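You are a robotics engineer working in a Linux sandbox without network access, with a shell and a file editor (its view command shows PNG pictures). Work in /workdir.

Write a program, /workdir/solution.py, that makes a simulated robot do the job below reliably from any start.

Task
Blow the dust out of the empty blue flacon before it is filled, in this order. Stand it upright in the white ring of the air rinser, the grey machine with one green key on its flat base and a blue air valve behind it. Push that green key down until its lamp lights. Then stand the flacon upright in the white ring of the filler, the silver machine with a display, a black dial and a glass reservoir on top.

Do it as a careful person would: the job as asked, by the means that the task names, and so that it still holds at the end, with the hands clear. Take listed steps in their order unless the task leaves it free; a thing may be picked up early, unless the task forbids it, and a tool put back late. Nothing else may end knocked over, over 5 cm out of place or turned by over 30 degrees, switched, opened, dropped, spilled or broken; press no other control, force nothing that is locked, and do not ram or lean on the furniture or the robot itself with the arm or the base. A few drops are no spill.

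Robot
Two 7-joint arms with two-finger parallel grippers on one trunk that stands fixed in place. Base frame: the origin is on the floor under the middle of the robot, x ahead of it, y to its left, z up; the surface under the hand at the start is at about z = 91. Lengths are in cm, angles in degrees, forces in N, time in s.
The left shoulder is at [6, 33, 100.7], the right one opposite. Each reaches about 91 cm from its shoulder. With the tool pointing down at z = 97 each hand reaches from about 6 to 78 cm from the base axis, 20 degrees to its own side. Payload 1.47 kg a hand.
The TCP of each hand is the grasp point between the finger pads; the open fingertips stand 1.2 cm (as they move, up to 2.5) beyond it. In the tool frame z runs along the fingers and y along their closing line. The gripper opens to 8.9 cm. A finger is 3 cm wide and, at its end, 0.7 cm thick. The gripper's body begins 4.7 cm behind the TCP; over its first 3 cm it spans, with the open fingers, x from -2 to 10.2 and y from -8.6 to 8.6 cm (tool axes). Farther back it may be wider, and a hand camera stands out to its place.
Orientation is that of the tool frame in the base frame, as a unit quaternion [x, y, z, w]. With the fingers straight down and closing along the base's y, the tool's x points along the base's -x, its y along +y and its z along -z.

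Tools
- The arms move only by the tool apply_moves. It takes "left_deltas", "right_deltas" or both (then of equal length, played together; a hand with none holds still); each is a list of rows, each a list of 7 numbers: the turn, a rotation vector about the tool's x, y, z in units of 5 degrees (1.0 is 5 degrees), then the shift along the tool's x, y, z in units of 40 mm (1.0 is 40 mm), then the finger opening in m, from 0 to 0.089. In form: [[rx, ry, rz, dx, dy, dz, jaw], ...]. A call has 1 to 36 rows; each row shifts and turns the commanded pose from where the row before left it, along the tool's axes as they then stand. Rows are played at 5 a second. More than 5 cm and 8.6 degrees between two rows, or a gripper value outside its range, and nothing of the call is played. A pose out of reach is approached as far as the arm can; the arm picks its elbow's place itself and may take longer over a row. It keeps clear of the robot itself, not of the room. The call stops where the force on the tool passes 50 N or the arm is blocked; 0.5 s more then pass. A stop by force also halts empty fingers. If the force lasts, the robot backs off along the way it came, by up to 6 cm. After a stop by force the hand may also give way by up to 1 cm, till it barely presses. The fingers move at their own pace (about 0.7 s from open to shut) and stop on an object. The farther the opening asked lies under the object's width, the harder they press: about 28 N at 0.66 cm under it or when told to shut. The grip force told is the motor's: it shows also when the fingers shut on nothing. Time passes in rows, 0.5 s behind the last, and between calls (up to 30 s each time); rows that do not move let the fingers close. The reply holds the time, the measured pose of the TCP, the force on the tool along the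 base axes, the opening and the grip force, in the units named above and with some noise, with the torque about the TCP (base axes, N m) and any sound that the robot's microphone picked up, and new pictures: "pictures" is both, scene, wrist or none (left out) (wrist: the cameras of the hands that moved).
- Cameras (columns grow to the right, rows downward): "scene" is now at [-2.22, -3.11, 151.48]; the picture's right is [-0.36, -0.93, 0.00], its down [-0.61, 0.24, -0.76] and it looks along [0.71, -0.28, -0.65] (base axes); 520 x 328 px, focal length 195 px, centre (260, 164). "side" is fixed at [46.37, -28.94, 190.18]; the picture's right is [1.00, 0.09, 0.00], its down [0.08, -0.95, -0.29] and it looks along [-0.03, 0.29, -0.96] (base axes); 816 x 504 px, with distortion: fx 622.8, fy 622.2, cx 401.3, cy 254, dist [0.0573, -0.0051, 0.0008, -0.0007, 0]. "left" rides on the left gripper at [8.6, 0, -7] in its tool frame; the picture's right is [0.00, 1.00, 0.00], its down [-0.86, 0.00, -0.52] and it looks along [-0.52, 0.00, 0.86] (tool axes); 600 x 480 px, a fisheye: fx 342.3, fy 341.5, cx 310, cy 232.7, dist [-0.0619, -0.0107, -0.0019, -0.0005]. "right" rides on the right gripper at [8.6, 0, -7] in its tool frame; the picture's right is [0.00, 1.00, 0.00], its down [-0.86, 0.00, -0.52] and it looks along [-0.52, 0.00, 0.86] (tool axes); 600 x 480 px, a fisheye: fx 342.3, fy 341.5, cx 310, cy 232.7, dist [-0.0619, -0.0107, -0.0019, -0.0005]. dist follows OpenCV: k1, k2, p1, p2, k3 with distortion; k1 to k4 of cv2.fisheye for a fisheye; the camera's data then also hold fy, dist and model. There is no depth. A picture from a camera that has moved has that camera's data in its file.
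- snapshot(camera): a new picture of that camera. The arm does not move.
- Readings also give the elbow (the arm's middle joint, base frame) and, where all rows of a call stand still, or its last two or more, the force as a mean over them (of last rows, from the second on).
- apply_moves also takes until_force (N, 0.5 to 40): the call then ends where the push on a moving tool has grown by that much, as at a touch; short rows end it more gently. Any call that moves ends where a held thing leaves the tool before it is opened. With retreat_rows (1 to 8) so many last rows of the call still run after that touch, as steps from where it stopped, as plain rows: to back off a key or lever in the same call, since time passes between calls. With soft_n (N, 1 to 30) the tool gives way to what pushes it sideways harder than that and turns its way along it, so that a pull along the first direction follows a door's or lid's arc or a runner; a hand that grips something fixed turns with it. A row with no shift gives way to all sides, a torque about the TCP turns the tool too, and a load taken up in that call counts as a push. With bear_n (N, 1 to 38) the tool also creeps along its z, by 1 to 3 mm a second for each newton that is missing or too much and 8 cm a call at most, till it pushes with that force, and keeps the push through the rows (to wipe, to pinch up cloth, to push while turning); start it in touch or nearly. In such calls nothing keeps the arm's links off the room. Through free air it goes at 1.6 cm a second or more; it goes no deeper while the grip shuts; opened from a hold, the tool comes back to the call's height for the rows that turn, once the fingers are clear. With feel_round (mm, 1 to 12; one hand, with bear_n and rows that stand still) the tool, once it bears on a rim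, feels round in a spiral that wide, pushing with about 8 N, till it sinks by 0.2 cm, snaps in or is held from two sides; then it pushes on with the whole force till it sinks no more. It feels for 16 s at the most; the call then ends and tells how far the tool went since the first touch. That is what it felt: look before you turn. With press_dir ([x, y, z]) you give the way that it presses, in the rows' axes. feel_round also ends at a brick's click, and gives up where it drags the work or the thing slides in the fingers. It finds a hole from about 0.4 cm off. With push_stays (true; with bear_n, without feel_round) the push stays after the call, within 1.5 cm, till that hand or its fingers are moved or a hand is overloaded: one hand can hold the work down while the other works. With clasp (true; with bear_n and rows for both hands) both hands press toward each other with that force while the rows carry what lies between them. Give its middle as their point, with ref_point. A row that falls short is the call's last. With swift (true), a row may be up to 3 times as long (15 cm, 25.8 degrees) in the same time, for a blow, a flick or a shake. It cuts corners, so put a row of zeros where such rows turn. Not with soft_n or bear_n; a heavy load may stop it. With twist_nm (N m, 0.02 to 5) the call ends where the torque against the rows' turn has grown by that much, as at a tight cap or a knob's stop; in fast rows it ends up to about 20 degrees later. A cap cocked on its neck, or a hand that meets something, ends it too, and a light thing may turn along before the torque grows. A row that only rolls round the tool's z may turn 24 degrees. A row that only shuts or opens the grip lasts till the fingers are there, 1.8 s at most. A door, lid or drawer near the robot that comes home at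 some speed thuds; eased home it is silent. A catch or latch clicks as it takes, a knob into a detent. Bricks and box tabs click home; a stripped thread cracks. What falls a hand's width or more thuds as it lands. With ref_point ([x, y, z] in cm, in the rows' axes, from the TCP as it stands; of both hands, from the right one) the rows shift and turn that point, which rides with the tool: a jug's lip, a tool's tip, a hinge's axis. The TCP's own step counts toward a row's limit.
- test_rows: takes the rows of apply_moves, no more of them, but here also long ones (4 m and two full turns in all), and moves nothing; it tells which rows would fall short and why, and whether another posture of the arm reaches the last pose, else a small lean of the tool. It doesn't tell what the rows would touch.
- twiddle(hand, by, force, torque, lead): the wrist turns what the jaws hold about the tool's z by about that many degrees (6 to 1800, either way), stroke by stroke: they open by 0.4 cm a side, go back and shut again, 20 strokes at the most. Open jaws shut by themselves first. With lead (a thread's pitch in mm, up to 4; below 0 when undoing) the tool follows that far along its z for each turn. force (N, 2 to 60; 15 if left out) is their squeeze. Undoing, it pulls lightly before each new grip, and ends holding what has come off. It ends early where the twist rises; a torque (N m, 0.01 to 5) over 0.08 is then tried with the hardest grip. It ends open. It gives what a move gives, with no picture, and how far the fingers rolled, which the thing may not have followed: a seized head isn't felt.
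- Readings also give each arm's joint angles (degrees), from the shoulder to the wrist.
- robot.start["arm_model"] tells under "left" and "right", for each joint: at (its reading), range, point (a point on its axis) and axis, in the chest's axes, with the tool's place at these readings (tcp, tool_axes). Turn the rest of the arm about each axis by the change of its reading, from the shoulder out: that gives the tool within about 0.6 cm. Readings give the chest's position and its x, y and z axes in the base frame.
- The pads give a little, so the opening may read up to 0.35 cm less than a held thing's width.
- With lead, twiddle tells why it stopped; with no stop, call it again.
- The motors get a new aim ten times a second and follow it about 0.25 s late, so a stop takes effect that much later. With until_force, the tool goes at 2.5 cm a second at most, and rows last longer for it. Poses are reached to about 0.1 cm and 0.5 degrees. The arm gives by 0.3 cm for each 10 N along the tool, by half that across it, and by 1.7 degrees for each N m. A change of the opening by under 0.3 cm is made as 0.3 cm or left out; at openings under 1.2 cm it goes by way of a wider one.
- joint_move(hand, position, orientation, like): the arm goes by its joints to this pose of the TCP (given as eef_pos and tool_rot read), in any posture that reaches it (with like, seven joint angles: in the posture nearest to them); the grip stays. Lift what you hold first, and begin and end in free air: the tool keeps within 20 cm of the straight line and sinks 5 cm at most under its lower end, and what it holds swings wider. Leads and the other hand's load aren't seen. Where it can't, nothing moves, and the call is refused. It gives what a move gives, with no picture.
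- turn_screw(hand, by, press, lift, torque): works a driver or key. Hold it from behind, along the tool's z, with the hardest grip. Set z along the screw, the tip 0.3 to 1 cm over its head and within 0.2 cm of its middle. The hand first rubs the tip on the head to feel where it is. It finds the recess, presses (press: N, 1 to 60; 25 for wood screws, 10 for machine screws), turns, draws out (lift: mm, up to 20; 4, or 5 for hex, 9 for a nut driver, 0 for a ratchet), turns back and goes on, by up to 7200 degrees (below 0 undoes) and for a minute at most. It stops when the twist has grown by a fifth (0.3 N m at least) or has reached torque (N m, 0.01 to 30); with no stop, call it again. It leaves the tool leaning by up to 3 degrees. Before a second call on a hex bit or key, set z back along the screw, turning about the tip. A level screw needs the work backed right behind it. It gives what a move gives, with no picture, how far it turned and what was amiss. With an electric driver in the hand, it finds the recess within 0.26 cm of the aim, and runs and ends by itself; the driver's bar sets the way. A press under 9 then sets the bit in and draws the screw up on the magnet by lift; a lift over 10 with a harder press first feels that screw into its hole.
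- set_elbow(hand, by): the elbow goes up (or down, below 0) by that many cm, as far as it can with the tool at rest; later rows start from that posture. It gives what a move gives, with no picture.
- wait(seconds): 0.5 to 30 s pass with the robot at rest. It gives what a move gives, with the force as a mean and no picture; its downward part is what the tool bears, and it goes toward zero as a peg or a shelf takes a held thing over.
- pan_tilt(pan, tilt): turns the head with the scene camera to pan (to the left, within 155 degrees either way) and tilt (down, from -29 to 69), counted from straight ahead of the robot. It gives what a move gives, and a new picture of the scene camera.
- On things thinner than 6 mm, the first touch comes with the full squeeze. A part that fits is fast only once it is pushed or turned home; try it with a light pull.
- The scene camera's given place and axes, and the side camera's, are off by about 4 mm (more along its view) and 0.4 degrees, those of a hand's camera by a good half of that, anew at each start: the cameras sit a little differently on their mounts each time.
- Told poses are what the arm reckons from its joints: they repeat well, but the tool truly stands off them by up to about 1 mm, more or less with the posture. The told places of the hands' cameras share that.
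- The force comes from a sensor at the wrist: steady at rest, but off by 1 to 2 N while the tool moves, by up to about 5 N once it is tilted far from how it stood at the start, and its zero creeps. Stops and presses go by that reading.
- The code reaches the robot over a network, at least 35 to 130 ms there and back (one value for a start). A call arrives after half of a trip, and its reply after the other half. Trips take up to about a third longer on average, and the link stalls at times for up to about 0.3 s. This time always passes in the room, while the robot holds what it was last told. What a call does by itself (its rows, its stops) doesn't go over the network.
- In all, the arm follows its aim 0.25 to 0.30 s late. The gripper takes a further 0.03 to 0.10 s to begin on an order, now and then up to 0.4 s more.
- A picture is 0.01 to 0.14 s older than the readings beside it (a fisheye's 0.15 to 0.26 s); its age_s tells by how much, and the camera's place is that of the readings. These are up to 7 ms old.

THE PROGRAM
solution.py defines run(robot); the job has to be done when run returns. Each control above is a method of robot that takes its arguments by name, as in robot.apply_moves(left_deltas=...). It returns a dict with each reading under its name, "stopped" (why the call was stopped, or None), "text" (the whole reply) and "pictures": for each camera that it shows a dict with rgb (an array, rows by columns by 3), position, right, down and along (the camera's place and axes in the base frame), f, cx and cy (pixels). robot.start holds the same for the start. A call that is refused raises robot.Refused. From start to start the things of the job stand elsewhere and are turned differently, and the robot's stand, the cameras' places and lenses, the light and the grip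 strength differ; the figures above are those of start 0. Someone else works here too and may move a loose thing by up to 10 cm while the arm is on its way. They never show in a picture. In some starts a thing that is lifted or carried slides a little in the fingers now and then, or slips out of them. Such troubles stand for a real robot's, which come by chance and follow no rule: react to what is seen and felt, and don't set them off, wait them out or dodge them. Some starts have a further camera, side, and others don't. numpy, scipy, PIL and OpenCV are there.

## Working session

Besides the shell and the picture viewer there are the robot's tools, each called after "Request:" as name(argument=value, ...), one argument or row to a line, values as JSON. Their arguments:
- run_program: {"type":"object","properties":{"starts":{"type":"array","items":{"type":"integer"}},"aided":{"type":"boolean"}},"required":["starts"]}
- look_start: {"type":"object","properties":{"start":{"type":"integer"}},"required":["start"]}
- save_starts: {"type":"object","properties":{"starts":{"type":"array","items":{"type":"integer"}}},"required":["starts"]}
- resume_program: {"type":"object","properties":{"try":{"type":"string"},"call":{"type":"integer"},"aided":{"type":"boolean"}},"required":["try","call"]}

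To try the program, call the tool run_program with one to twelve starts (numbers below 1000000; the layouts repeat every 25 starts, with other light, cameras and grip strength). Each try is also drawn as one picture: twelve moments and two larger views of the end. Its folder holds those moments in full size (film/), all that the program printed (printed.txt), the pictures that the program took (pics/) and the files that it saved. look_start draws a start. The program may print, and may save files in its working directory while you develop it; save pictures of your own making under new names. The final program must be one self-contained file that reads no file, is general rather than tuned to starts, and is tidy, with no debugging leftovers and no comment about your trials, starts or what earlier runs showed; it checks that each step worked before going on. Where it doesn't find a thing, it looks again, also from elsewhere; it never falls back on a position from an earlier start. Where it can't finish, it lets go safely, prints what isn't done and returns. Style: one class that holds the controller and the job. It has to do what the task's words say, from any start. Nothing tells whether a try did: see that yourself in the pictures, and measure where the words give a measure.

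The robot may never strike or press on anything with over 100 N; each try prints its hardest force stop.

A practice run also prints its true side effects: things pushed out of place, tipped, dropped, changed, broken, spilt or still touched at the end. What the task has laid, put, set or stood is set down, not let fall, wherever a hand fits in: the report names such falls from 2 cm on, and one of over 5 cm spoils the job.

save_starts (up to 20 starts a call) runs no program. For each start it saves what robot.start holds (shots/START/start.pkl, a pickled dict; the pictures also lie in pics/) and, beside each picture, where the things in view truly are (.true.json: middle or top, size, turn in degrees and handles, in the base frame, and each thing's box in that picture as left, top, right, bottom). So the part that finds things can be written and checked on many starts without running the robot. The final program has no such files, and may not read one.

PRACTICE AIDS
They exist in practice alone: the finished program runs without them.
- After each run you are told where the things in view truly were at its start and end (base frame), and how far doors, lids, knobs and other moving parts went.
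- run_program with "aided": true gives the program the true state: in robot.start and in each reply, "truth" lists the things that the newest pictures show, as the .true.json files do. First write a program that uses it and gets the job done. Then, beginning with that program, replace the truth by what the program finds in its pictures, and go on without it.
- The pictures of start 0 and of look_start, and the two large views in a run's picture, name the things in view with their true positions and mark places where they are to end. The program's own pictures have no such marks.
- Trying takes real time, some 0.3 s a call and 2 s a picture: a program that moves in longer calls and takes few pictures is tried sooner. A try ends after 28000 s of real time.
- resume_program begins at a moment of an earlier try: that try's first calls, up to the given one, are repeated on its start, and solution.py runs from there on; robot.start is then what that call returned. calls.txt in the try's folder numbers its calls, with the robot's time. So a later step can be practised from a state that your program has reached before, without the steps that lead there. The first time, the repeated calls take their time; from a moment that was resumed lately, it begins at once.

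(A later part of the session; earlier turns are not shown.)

```bash
cd /workdir; ls; cmp main.py solution.py && echo same; wc -l main.py; sed -n 1,520p main.py
```

```text
aided.py
bias.pkl
bias2.pkl
blue1.py
brief.py
build.sh
core.py
d2.py
dev.py
devbase.py
ed1.py
ed2.py
ed3.py
ed4.py
ed5.py
ed6.py
ed7.py
ed8.py
ex1.py
ex2.py
g1.py
geo.py
kin.py
l1.py
m1.py
main.py
main_v1.py
main_v2.py
main_v3.py
main_v4.py
main_v5.py
main_v6.py
main_v7.py
main_v8.py
main_v9.py
mont.py
o.py
pics
prof.py
r1.py
rings.pkl
runs
shots
show.py
solution.py
start0
stats.py
study.py
summ.py
t1.py
t2.py
t20.py
t21.py
t22.py
t23.py
t24.py
t25.py
t26.py
t27.py
t28.py
t29.py
t3.py
t30.py
t31.py
t32.py
t33.py
t4.py
t40.py
t41.py
t42.py
t43.py
t44.py
t45.py
t46.py
t47.py
t48.py
t49.py
t5.py
t50.py
t51.py
t52.pkl
t52.py
t53.py
t54.py
t55.py
t56.py
t57.py
t58.py
t59.py
t6.py
t60.py
t61.py
t62.py
t7.py
t8.py
tile.py
truth.py
v
v.png
v40.png
v45.png
v46.png
v50.png
v56.png
vision.py
wrap.py
xy.py
same
987 main.py
"""Stands the blue flacon in the air rinser, blows it out and stands it in the filler.

Lengths are in cm and angles in degrees. Poses are 4 x 4 matrices in the base frame; a flacon's pose has its
origin in the middle of the foot and z along its axis. The hand takes the flacon from the side, so that it
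fits under the nozzles and the hand's camera keeps the whole flacon in view. Ring and held flacon are measured
by the same camera at the same attitude, so that an error in the camera's mount cancels.
"""
from itertools import product

import cv2
import numpy as np
from scipy import ndimage
from scipy.spatial.transform import Rotation

SIDES = {"left": 1, "right": -1}
UP = np.array([0.0, 0.0, 1.0])
TURNS = np.radians(np.arange(0, 360, 5))
CIRCLE = np.c_[np.cos(TURNS), np.sin(TURNS), 0 * TURNS]

# Heights of the counter and of the machines' base plates; sizes of the rings and the flacon (radius, height).
COUNTER, PLATE = 91.0, 93.0
RING_INNER, RING_OUTER, RING_HEIGHT, KEY_HEIGHT = 2.45, 3.2, 1.0, 0.8
FLACON_BODY = [(1.85, 0.0), (2.17, 0.34), (2.17, 5.18), (1.85, 6.08), (1.12, 6.65)]
FLACON_NECK = [(1.12, 6.65), (1.12, 7.8)]
MIDDLE = 4.1

# Each machine as seen from the floor of its ring, x into the machine: its green key, and the room that it
# and its surroundings take up as boxes (x, y and z limits, corner radius), the base plate first.
KEYS = {"rinser": np.array([-5.5, -6.6, 0.4]), "filler": np.array([-3.6, -17.5, 2.8])}
LAMP = np.array([-5.5, 6.6, 0.15])
SHAPES = {
    "rinser": [
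        (-10.0, 12.0, -10.0, 10.0, -2.0, 0.3, 0.0),
        (6.0, 11.0, -3.0, 3.0, 0.0, 19.0, 0.0),
        (-2.7, 11.0, -2.7, 2.7, 15.0, 19.0, 0.7),
        (-3.0, 3.0, -3.0, 3.0, 12.0, 15.0, 3.0),
        (11.0, 30.0, -2.0, 2.0, 15.0, 22.0, 0.0),
        (-6.8, -4.2, -7.9, -5.3, 0.0, 0.8, 1.3),
        (-29.5, 35.0, -190.0, 30.0, -93.0, -2.0, 0.0),
        (22.0, 60.0, -190.0, 30.0, -2.0, 60.0, 0.0),
    ],
    "filler": [
        (-9.0, 15.0, -21.0, 6.7, -2.0, 0.3, 0.0),
        (5.3, 14.5, -20.0, 5.0, 0.0, 14.5, 0.0),
        (3.5, 6.0, -2.3, 2.3, 4.5, 13.5, 0.0),
        (-0.3, 5.0, -0.3, 0.3, 9.1, 13.8, 0.0),
        (-3.0, 6.0, -19.7, -5.3, 0.0, 11.0, 0.0),
        (-5.5, -3.0, -19.0, -8.0, 1.0, 6.5, 0.0),
        (-1.5, 2.0, -19.0, -17.0, 11.0, 14.5, 0.0),
        (5.5, 15.0, -19.0, -9.5, 14.0, 28.0, 4.7),
        (-17.0, 25.0, -90.0, -36.0, -2.0, 10.0, 0.0),
        (0.0, 25.0, -90.0, -21.0, -2.0, 22.0, 0.0),
    ],
}

# The grasp: the tool's lean from straight down, and where the TCP lies on the flacon.
LEAN, GRIP_HEIGHT, GRIP_AHEAD = 53.0, 5.0, 1.2
OPEN, NARROW, LOOSE, GRIP, SHUT = 0.089, 0.07, 0.058, 0.036, 0.0
# Ways up to a standing flacon, as stations (back, up) with a look at each.
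FROM_ABOVE = [(7.0, 10.0), (2.5, 7.0), (1.5, 4.5), (0.7, 2.0), (0.0, 0.0)]
FROM_AHEAD = [(10.0, 8.0), (8.5, 4.0), (7.0, 0.8), (3.5, 0.4), (0.0, 0.0)]
RING_VIEW, SIDE_VIEW = (5.0, 7.0), (10.0, 10.0)
# The flacon is carried along a lane in front of the plates, halts on the plate, then passes between rim and nozzle.
LANE, PORCH, CARRY_HEIGHT = 13.5, 6.3, 1.5
PASS_HEIGHTS = {"rinser": 1.5, "filler": 1.16}
# Places for the hand's camera to search from (x, y outward, z, heading outward, lean), and for the idle hand.
LOOKOUTS = [(34, 10, 122, 5, 28), (33, 10, 122, 5, 3), (32, 22, 122, 35, 22), (34, -4, 122, -15, 18)]
PARK = (24, 42, 125, 25, 0)
# A flacon that tilts more than this does not stand; one that is farther from the robot is not the job's.
ASKEW, REACH = 9.0, 92.0
# The least room that a route may leave in the arm's model, which is a little larger than the arm.
GRAZE = -0.3
ATTEMPTS = 14


def other_hand(hand):
    return "left" if hand == "right" else "right"


def unit(vectors):
    return vectors / np.linalg.norm(vectors, axis=-1, keepdims=True)


def direction(heading):
    return np.array([np.cos(np.radians(heading)), np.sin(np.radians(heading)), 0.0])


def bearing(vector):
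    return np.degrees(np.arctan2(vector[1], vector[0]))


def frame(position, heading=0.0, pitch=0.0):
    pose = np.eye(4)
    pose[:3, :3] = Rotation.from_euler("ZY", [heading, pitch], degrees=True).as_matrix()
    pose[:3, 3] = position
    return pose


def place(pose, points):
    return np.asarray(points) @ pose[:3, :3].T + pose[:3, 3]


def shifted(pose, by):
    return frame(by) @ pose


def halfways(start, goal):
    """The pose half way between two poses and, if they are turned far apart, that of the long way round too."""
    turn = Rotation.from_matrix(start[:3, :3].T @ goal[:3, :3]).as_rotvec()
    angle, poses = np.linalg.norm(turn), []
    for part in (0.5, 0.5 - np.pi / angle) if angle > 2.0 else (0.5,):
        poses.append(frame((start + goal)[:3, 3] / 2))
        poses[-1][:3, :3] = start[:3, :3] @ Rotation.from_rotvec(part * turn).as_matrix()
    return poses


def tilt(pose):
    return np.degrees(np.arccos(np.clip(pose[2, 2], -1, 1)))


def station(foot, heading, back=0.0, up=0.0):
    """The tool's pose for a grasp of a flacon that stands at foot, drawn back and raised."""
    return frame(foot - (GRIP_AHEAD + back) * direction(heading) + (GRIP_HEIGHT + up) * UP, heading, 180 - LEAN)


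def corner_distance(x, y):
    """The signed distance from the quadrant in which both are negative."""
    return np.hypot(np.maximum(x, 0), np.maximum(y, 0)) + np.minimum(np.maximum(x, y), 0)


def hand_spheres(opening):
    """The hand with its camera as spheres (x, y, z, radius) in the tool frame."""
    half = 50 * opening
    quarter = [
        (0.9, half + 0.4, 2.0, 0.5), (0.9, half + 0.65, 0.0, 0.65), (0.6, half + 1.0, -1.6, 0.8),
        (0.0, 3.4 + 0.85 * half, -3.2, 0.8), (0.0, 4.9 + 0.7 * half, -3.4 - 0.66 * half, 0.8),
        (1.5, 4.0, -5.4, 1.0), (1.5, 0.0, -5.4, 1.0), (0.0, 2.0, -9.0, 3.1), (0.0, 1.5, -12.5, 3.6),
    ]
    spheres = {(sx * x, sy * y, z, r) for x, y, z, r in quarter for sx in (1, -1) for sy in (1, -1)}
    spheres |= {(-5.4, y, z, 0.0) for y in (-1.6, -0.8, 0.0, 0.8, 1.6) for z in (-7.7, -9.5, -11.3)}
    spheres |= {(x, y, z, 0.0) for x, z in ((9.0, -6.4), (10.7, -8.1), (9.2, -9.6)) for y in (-1.3, 1.3)}
    spheres |= {(6.0, 0.0, -9.8, 0.7), (0.0, 0.0, -17.0, 5.5), (0.0, 0.0, -23.0, 5.5)}
    return np.array(sorted(spheres))


def lens(picture, angle):
    """How far from the picture's centre, in focal lengths, a ray at this angle to the view falls."""
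    if picture.get("model") == "fisheye":
        return angle * np.polyval([*picture["dist"][::-1], 1.0], angle ** 2)
    return np.tan(angle)


def camera_pose(picture):
    pose = frame(picture["position"])
    pose[:3, :3] = Rotation.from_matrix(np.c_[picture["right"], picture["down"], picture["along"]]).as_matrix()
    return pose


def sample(picture, layer, points):
    """A layer of the picture at a two-dimensional array of points; NaN outside the picture."""
    x, y, z = ((points - picture["position"]) @ picture[axis] for axis in ("right", "down", "along"))
    radius = np.hypot(x, y) + 1e-9
    angle = np.arctan2(radius, z)
    scale = np.where(angle < 1.3, lens(picture, angle), 20.0) / radius
    columns = picture["cx"] - 0.5 + picture["f"] * scale * x
    rows = picture["cy"] - 0.5 + picture.get("fy", picture["f"]) * scale * y
    return cv2.remap(picture[layer], np.float32(columns), np.float32(rows), cv2.INTER_LINEAR, borderValue=np.nan)


def develop(picture):
    """Adds the layers that the searches work on: logarithmic brightness and white-balanced tints."""
    logs = np.log(cv2.GaussianBlur(picture["rgb"].astype(np.float32), (0, 0), 0.7) + 12)
    red, green, blue = logs.transpose(2, 0, 1)
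    bright = green >= np.percentile(green, 60)
    cast = np.float32(np.percentile((blue - red)[bright], 70))
    neutral = bright & (np.abs(blue - red - cast) < 0.04)
    green, blue = green - np.median((green - red)[neutral]), blue - cast
    return {**picture, "light": logs.mean(2), "red": red.copy(), "green": green - np.maximum(red, blue),
            "blue": np.minimum(blue - red, 3 * (blue - green) + 0.15)}


def patches(picture, layer, threshold, height):
    """The patches of a tint, taken to lie at this height: the middle and the area of each."""
    _, _, stats, centres = cv2.connectedComponentsWithStats(np.uint8(picture[layer] > threshold))
    angles = np.linspace(0, 1.3, 200)
    for (column, row), pixels in zip(centres[1:], stats[1:, cv2.CC_STAT_AREA]):
        sideways = ((column + 0.5 - picture["cx"]) / picture["f"] * picture["right"] + 1e-9
                    + (row + 0.5 - picture["cy"]) / picture.get("fy", picture["f"]) * picture["down"])
        angle = np.interp(np.linalg.norm(sideways), lens(picture, angles), angles)
        ray = np.cos(angle) * picture["along"] + np.sin(angle) * unit(sideways)
        distance = (height - picture["position"][2]) / min(ray[2], -1e-6)
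        if pixels >= 6 and 5 < distance < 130:
            yield picture["position"] + distance * ray, pixels * (distance / picture["f"]) ** 2


def glow(picture, point):
    """The share of green tint in the picture round a point, which a lit lamp's halo raises."""
    offsets = np.stack(np.meshgrid(*[np.linspace(-1.5, 1.5, 60)] * 2), -1)
    return np.mean(sample(picture, "green", point + offsets @ [picture["right"], picture["down"]]) > 0.06)


def flacon_outline(eye):
    """Points on the flacon's outline as seen from the eye, and their outward normals, in the flacon's frame."""
    view = unit(4 * UP - eye)
    sideways = unit(np.cross(view, UP) + 1e-9)
    screen = np.array([sideways, np.cross(view, sideways)])

    def flat(rays):
        return np.float32(rays @ screen.T / (rays @ view)[:, None])

    parts = [np.concatenate([radius * CIRCLE + height * UP - eye for radius, height in profile])
             for profile in (FLACON_BODY, FLACON_NECK)]
    hulls = [part[cv2.convexHull(flat(part), returnPoints=False).ravel()] for part in parts]
    points, normals = [], []
    for hull, other in zip(hulls, map(flat, hulls[::-1])):
        loop = np.r_[hull, hull[:1]]
        run = np.r_[0, np.cumsum(np.linalg.norm(np.diff(loop, axis=0), axis=1))]
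        rays = np.stack([np.interp(np.arange(0, run[-1], 0.15), run, column) for column in loop.T], 1)
        outward = unit(np.cross(np.roll(rays, -1, 0) - np.roll(rays, 1, 0), rays))
        free = [cv2.pointPolygonTest(other, point, False) < 0 for point in flat(rays + 0.2 * outward).tolist()]
        points.append(rays[free] + eye)
        normals.append(outward[free])
    return np.concatenate(points), np.concatenate(normals)


def blue_contrast(picture, pose):
    """How much bluer the picture is inside the outline of a flacon at this pose than outside."""
    points, normals = flacon_outline(place(np.linalg.inv(pose), picture["position"]))
    inside, outside = sample(picture, "blue", place(pose, [points - 0.6 * normals, points + 0.5 * normals]))
    return np.mean(np.nan_to_num(inside - outside))


def ring_outline(eye):
    """Points on both edges of a ring's top that a flacon in it can't hide, and the normals that lead off it."""
    points = np.r_[RING_OUTER * CIRCLE, RING_INNER * CIRCLE] + RING_HEIGHT * UP
    normals = unit(np.cross(np.cross(UP, np.r_[CIRCLE, -CIRCLE]), eye - points))
    sideways = unit(np.cross(UP, eye) + 1e-9)
    shown = (points @ np.cross(sideways, UP) > 0) | (np.abs(points @ sideways) > 2.5)
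    return points[shown], normals[shown]


def flacon_edges(picture, lines, pixel):
    """How much each point of lines across the outline looks like the outermost edge of blue glass."""
    def outward(values, by):
        return ndimage.shift(values, (0, -round(3 * by / pixel)), order=0, mode="nearest")

    slope = np.abs(ndimage.gaussian_filter1d(sample(picture, "light", lines), 1.5, order=1))
    edge = slope / (slope + 0.01)
    further = np.mean([outward(edge, count * pixel) for count in (3.0, 4.5, 6.0)], 0)
    blue = ndimage.gaussian_filter1d(sample(picture, "blue", lines), 3.0)
    inside, outside, beyond = (outward(blue, by) / 0.15 for by in (-0.15, 0.08, 0.25))
    return edge - 0.6 * further + 0.3 * np.tanh(inside - outside) - 0.25 * np.tanh(np.abs(outside - beyond))


def ring_edges(picture, lines, _):
    """How much each point of lines across the outline looks like the edge of a white face."""
    fall = -ndimage.gaussian_filter1d(sample(picture, "red", lines), 1.5, order=1)
    return fall / (np.abs(fall) + 0.033)


def fit_outline(pictures, outline, edges, guess, leeway, hidden_below=-np.inf):
    """Moves an outline onto the pictures' edges by a narrowing search; gives the pose and how well it fits.

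    The leeway is the doubt along the guess's x, y and z, in its tilts about x and y (radians), and in how
    much blur swells the outline.
    """
    random, pose, moved, leeway = np.random.default_rng(0), guess, np.zeros(6), np.array(leeway) + 1e-4
    for spread in (1.0, 0.3):
        eyes = [place(np.linalg.inv(pose), picture["position"]) for picture in pictures]
        pixels = [np.linalg.norm(eye) / picture["f"] for eye, picture in zip(eyes, pictures)]
        count = int(3 * (2 * spread * leeway[:3].max() + 0.4) / min(pixels)) + 20
        response, slopes = [], []
        for picture, eye, pixel in zip(pictures, eyes, pixels):
            points, normals = outline(eye)
            heights = place(pose, points)[:, 2]
            shown = heights >= min(hidden_below, np.median(heights))
            points, normals = points[shown], normals[shown]
            lines = points[:, None] + np.arange(-count, count + 1)[:, None] * pixel / 3 * normals[:, None]
            response.extend(np.nan_to_num(edges(picture, place(pose, lines), pixel)))
            slopes.extend(np.c_[normals, np.cross(points, normals)[:, :2], np.ones(len(points))] * 3 / pixel)
        change, root = np.zeros(6), np.diag(spread * leeway)
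        for blur in (12.0, 9.0, 6.0, 3.0, 2.0, 1.0, 1.0, 1.0):
            trials = change + random.standard_normal((600, 6)) @ root.T
            columns = np.clip(trials @ np.transpose(slopes) + count + 0.5, 0, 2 * count).astype(int)
            score = ndimage.gaussian_filter1d(response, blur * spread)[np.arange(len(slopes)), columns].mean(1)
            best = trials[np.argsort(0.002 * np.sum(((moved + trials) / leeway) ** 2, 1) - score)[:50]]
            change, root = best.mean(0), np.linalg.cholesky(1.5 * np.cov(best.T) + 1e-12 * np.eye(6))
        moved = np.r_[moved[:5] + change[:5], 0.0]
        pose = guess @ frame(moved[:3])
        pose[:3, :3] = pose[:3, :3] @ Rotation.from_rotvec([*moved[3:5], 0.0]).as_matrix()
    return pose, score.max()


def find_rings(picture):
    """The floors of the white rings in a picture, the clearest first."""
    xs, ys = np.meshgrid(np.arange(25, 105, 0.25), np.arange(-65, 65, 0.25), indexing="ij")
    grid = np.stack([xs, ys, np.full_like(xs, PLATE + RING_HEIGHT)], -1)
    top = sample(picture, "red", grid)

    def around(radius):
        return np.array([np.roll(top, np.int32(np.round(-4 * radius * way[:2])), (0, 1)) for way in CIRCLE[::3]])

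    contrast = np.sort(np.nan_to_num(around(2.8) - (around(1.7) + around(3.9)) / 2, nan=-1.0), 0)[4]
    peaks = (contrast == ndimage.maximum_filter(contrast, 25)) & (contrast > 0.03)
    guesses = grid[peaks][np.argsort(-contrast[peaks])[:5]] - RING_HEIGHT * UP
    leeway = (0.3, 0.3, 0, 0, 0, 0.08)
    fits = [fit_outline([picture], ring_outline, ring_edges, frame(guess), leeway) for guess in guesses]
    return [pose[:3, 3] for pose, score in sorted(fits, key=lambda fit: -fit[1]) if score > 0.25]


def find_machine(picture, name, seat):
    """The pose of the named machine if its green key lies by this ring, else None."""
    key = KEYS[name]
    offsets = [middle - seat for middle, area in patches(picture, "green", 0.15, seat[2] + key[2]) if 0.8 < area < 6]
    offsets = [offset for offset in offsets if abs(bearing(offset) - bearing(key)) < 45]
    misses = [abs(np.linalg.norm(offset) - np.linalg.norm(key)) for offset in offsets]
    if min(misses, default=np.inf) > 1.5:
        return None
    return frame(seat, bearing(offsets[np.argmin(misses)]) - bearing(key))


class Job:
    """The controller of the working arm, and the job that it does."""

    def __init__(self, robot):
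        self.robot = robot
        self.now = robot.start
        self.arms = {hand: self.read_arm(hand) for hand in SIDES}
        self.hand, self.aim, self.jaw = None, None, OPEN
        self.wanted_hand = "right"
        self.machines = {}  # name: pose of the floor of its ring
        self.ring_headings = {}  # name: heading at which the working hand has measured the ring
        self.bystanders = []
        self.flacon = None  # its pose, where that is known
        self.views = []  # the pictures in which it was last spotted
        self.holds = []  # its latest poses in the camera's frame, while it is held
        self.grip_height = GRIP_HEIGHT  # how far over its foot it was gripped
        self.seated = None  # the machine in whose ring the hand has set it down
        self.blown = False
        self.setbacks = []  # the hand's heading at each setback of the present step

    # Moving

    def pose(self, hand):
        pose = frame(self.now[hand + "_eef_pos"])
        pose[:3, :3] = Rotation.from_quat(self.now[hand + "_tool_rot"]).as_matrix()
        return pose

    def heading(self):
        return bearing(self.aim[:3, 1]) - 90

    def post(self, x, y, z, heading, lean):
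        """A pose given with y and heading toward the working hand's own side."""
        return frame([x, SIDES[self.hand] * y, z], SIDES[self.hand] * heading, 180 - lean)

    def play(self, rows, **options):
        for first in range(0, len(rows), 36):
            self.now = self.robot.apply_moves(**{self.hand + "_deltas": rows[first:first + 36]}, **options)
            if self.now["stopped"]:
                self.aim = self.pose(self.hand)
                return False
        return True

    def try_move(self, *poses, step=4.0, **options):
        """Goes through the poses in straight lines, step cm a row; False if the move was stopped."""
        rows = []
        for pose in poses:
            axes, shift = self.aim[:3, :3], pose[:3, 3] - self.aim[:3, 3]
            turn = Rotation.from_matrix(axes.T @ pose[:3, :3]).as_rotvec(degrees=True)
            count = int(max(np.linalg.norm(shift) / step, np.linalg.norm(turn) / min(7.0, 2.5 * step))) + 1
            for part in np.arange(count) / count:
                turned = axes @ Rotation.from_rotvec(turn * part, degrees=True).as_matrix()
                rows.append([*(turn / count / 5).tolist(), *(shift @ turned / count / 4).tolist(), self.jaw])
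            self.aim = pose
        return self.play(rows + [[0.0] * 6 + [self.jaw]], **options)

    def move(self, *poses, **options):
        if not self.try_move(*poses, **options):
            raise RuntimeError(f"a move was stopped ({self.now['stopped']})")
        if np.linalg.norm(self.pose(self.hand)[:3, 3] - self.aim[:3, 3]) > 1.0:
            self.aim = self.pose(self.hand)
            raise RuntimeError("a move fell short")

    def set_jaw(self, opening):
        self.jaw = opening
        self.play([[0.0] * 6 + [opening]] * 2)

    def routes_to(self, goal):
        """The direct route to a pose, and detours that lie higher or farther back."""
        detours = [np.array([-back, 0.0, lift]) for back, lift in ((0, 0), (0, 6), (8, 0), (8, 6), (16, 0), (14, 12))]
        return [[shifted(self.aim, by), shifted(halfway, by), shifted(goal, by), goal]
                for by in detours for halfway in halfways(self.aim, goal)]

    def go(self, goal):
        routes = self.routes_to(goal)
        self.move(*routes[self.choose(routes, [self.jaw] * 4, self.obstacles(self.flacon))])

    def unwind(self):
        """Takes the hand up into the open, and the arm by its joints back to the posture that it began in."""
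        home, parts = self.post(*LOOKOUTS[0]), np.linspace(0, 1, 6)
        x, y, z = (home - self.aim)[:3, 3]
        routes = [[shifted(self.aim, (part * x, part * y, z))] for part in parts]
        self.move(*routes[self.choose(routes, [self.jaw], self.obstacles(self.flacon), -4 * parts)])
        self.now = self.robot.joint_move(hand=self.hand, position=home[:3, 3].tolist(),
                                         orientation=Rotation.from_matrix(home[:3, :3]).as_quat().tolist(),
                                         like=list(self.robot.start[self.hand + "_joint angles"]))
        self.aim = self.pose(self.hand)

    def go_to_post(self, post):
        """Takes the empty hand to a post in the air, by way of unwinding the arm if no route leads there."""
        goal = self.post(*post)
        if self.rehearse(self.routes_to(goal), [self.jaw] * 4, self.obstacles(self.flacon))[0].max() < GRAZE:
            self.unwind()
        self.go(goal)

    def use(self, hand):
        """Parks the other hand and makes this one the working hand."""
        self.ring_headings = {}
        for self.hand, post in ((other_hand(hand), PARK), (hand, LOOKOUTS[0])):
            self.aim, self.jaw = self.pose(self.hand), OPEN
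            self.go_to_post(post)

    # Rehearsing moves on a model of the arm

    def read_arm(self, hand):
        model, chest, axes = self.now["arm_model"][hand], self.now["chest position"], np.array(self.now["chest axes"])
        return {
            "at": np.radians(model["at"]),
            "range": np.radians(model["range"]).T,
            "point": np.array(model["point"]) @ axes + chest,
            "axis": unit(np.array(model["axis"]) @ axes),
            "tcp": np.array(model["tcp"]) @ axes + chest,
            "tool": Rotation.from_matrix((np.array(model["tool_axes"]) @ axes).T).as_matrix(),
        }

    def chain(self, hand, joints):
        """For each set of joint angles: the TCP, the tool's axes, and a point and the axis of each joint."""
        arm = self.arms[hand]
        turns = Rotation.from_rotvec(((joints - arm["at"])[..., None] * arm["axis"]).reshape(-1, 3))
        turns = turns.as_matrix().reshape(-1, 7, 3, 3)
        turn, shift, points, axes = np.tile(np.eye(3), (len(joints), 1, 1)), np.zeros((len(joints), 3)), [], []
        for index in range(7):
            points.append(turn @ arm["point"][index] + shift)
            axes.append(turn @ arm["axis"][index])
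            turn = turn @ turns[:, index]
            shift = points[-1] - turn @ arm["point"][index]
        return turn @ arm["tcp"] + shift, turn @ arm["tool"], np.stack(points, 1), np.stack(axes, 1)

    def spheres(self, hand, joints, opening):
        """Elbow, forearm and hand as spheres: their centres for each set of joint angles, and their radii."""
        tcp, tool, points, axes = self.chain(hand, joints)
        elbow, wrist, forearm = points[:, 3], points[:, 4], axes[:, 4]
        corner = wrist + forearm * np.sum((elbow - wrist) * forearm, 1, keepdims=True)
        links = np.stack([elbow] + [corner + (wrist - corner) * part for part in np.linspace(0, 1, 5)], 1)
        shape = hand_spheres(opening)
        centres = np.concatenate([links, tcp[:, None] + shape[:, :3] @ tool.transpose(0, 2, 1)], 1)
        return centres, np.r_[9.0, [7.0] * 5, shape[:, 3]]

    def obstacles(self, flacon=None):
        """What the working arm keeps clear of, as boxes: middle, half sizes, corner radius and heading."""
        blocks = [[*(foot + 5 * UP), 3.0, 3.0, 5.0, 3.0, 0.0] for foot in self.bystanders]
        if flacon is not None:
            blocks += [[*place(flacon, height * UP), 2.3, 2.3, 2.2, 2.3, 0.0] for height in (2.2, 5.6)]
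        for name, seen in self.machines.items():
            machine = shifted(seen, (PLATE - seen[2, 3]) * UP)
            for *limits, radius in SHAPES[name]:
                low, high = np.reshape(limits, (3, 2)).T
                blocks.append([*place(machine, (low + high) / 2), *(high - low) / 2, radius, bearing(machine[:3, 0])])
        blocks += [[*(arm["point"][0] - 20 * UP), 7.0, 7.0, 27.0, 7.0, 0.0] for arm in self.arms.values()]
        idle = other_hand(self.hand)
        centres, radii = self.spheres(idle, np.radians([self.now[idle + "_joint angles"]]), OPEN)
        blocks += [[*centre, *[radius] * 4, 0.0] for centre, radius in zip(centres[0], radii) if radius > 3]
        return np.array(blocks)

    def clearance(self, joints, opening, blocks):
        centres, radii = self.spheres(self.hand, joints, opening)
        x, y, z = np.float32(centres[:, :, None] - blocks[:, :3]).transpose(3, 0, 1, 2)
        half_x, half_y, half_z, corner, heading = np.float32(blocks[:, 3:]).T
        cos, sin = np.cos(np.radians(heading)), np.sin(np.radians(heading))
        along, aside = np.abs(x * cos + y * sin) - half_x + corner, np.abs(y * cos - x * sin) - half_y + corner
        gap = corner_distance(corner_distance(along, aside) - corner, np.abs(z) - half_z)
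        return (gap.min(2) - radii).min(1)

    def rehearse(self, routes, openings, blocks):
        """For each route: the least room round the arm, its strain near a limit, and how far its joints turn."""
        low, high = self.arms[self.hand]["range"]
        joints = np.tile(np.radians(self.now[self.hand + "_joint angles"]), (len(routes), 1))
        here = np.tile(self.aim, (len(routes), 1, 1))
        room, strain, travel = np.full(len(routes), np.inf), np.zeros(len(routes)), np.zeros(len(routes))
        for goal, opening in zip(np.swapaxes(routes, 0, 1), openings):
            shift = goal[:, :3, 3] - here[:, :3, 3]
            turn = Rotation.from_matrix(here[:, :3, :3].transpose(0, 2, 1) @ goal[:, :3, :3]).as_rotvec()
            count = int(max(np.linalg.norm(shift, axis=1).max() / 2.5, np.linalg.norm(turn, axis=1).max() / 0.1)) + 1
            for part in np.arange(1, count + 1) / count:
                wanted = here[:, :3, :3] @ Rotation.from_rotvec(turn * part).as_matrix()
                for _ in range(5):
                    tcp, tool, points, axes = self.chain(self.hand, joints)
                    twist = Rotation.from_matrix(wanted @ tool.transpose(0, 2, 1)).as_rotvec()
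                    error = np.c_[here[:, :3, 3] + shift * part - tcp, 30 * twist]
                    jacobian = np.concatenate([np.cross(axes, tcp[:, None] - points), 30 * axes], 2)
                    gram = jacobian.transpose(0, 2, 1) @ jacobian + 0.2 * np.eye(6)
                    change = np.clip((jacobian @ np.linalg.solve(gram, error[..., None]))[..., 0], -0.3, 0.3)
                    joints = np.clip(joints + change, low, high)
                    travel += np.linalg.norm(change, axis=1)
                room = np.minimum(room, self.clearance(joints, opening, blocks))
                room = np.where(np.linalg.norm(error, axis=1) > 0.25, np.minimum(room, -5.0), room)
                to_limit = np.degrees(np.minimum(joints - low, high - joints).min(1))
                span = np.linalg.norm(points[:, 4] - points[:, 0], axis=1)
                strain = np.maximum.reduce([strain, (20 - to_limit) / 18, (span - 60) / 4, (32 - span) / 10])
            here = goal
        return room, strain, travel

    def choose(self, routes, openings, blocks, drawbacks=0.0):
        """The index of the roomiest and easiest route; where none is free, the other hand is to take over."""
        room, strain, travel = self.rehearse(routes, openings, blocks)
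        if room.max() < GRAZE:
            self.wanted_hand = other_hand(self.wanted_hand)
            raise RuntimeError("the arm finds no free way")
        costs = 20 * (room < 0.1) - 3 * np.minimum(room, 1.2) + 2 * strain ** 2 + 0.1 * travel + drawbacks
        return np.argmin(np.where(room < GRAZE, np.inf, costs))
```

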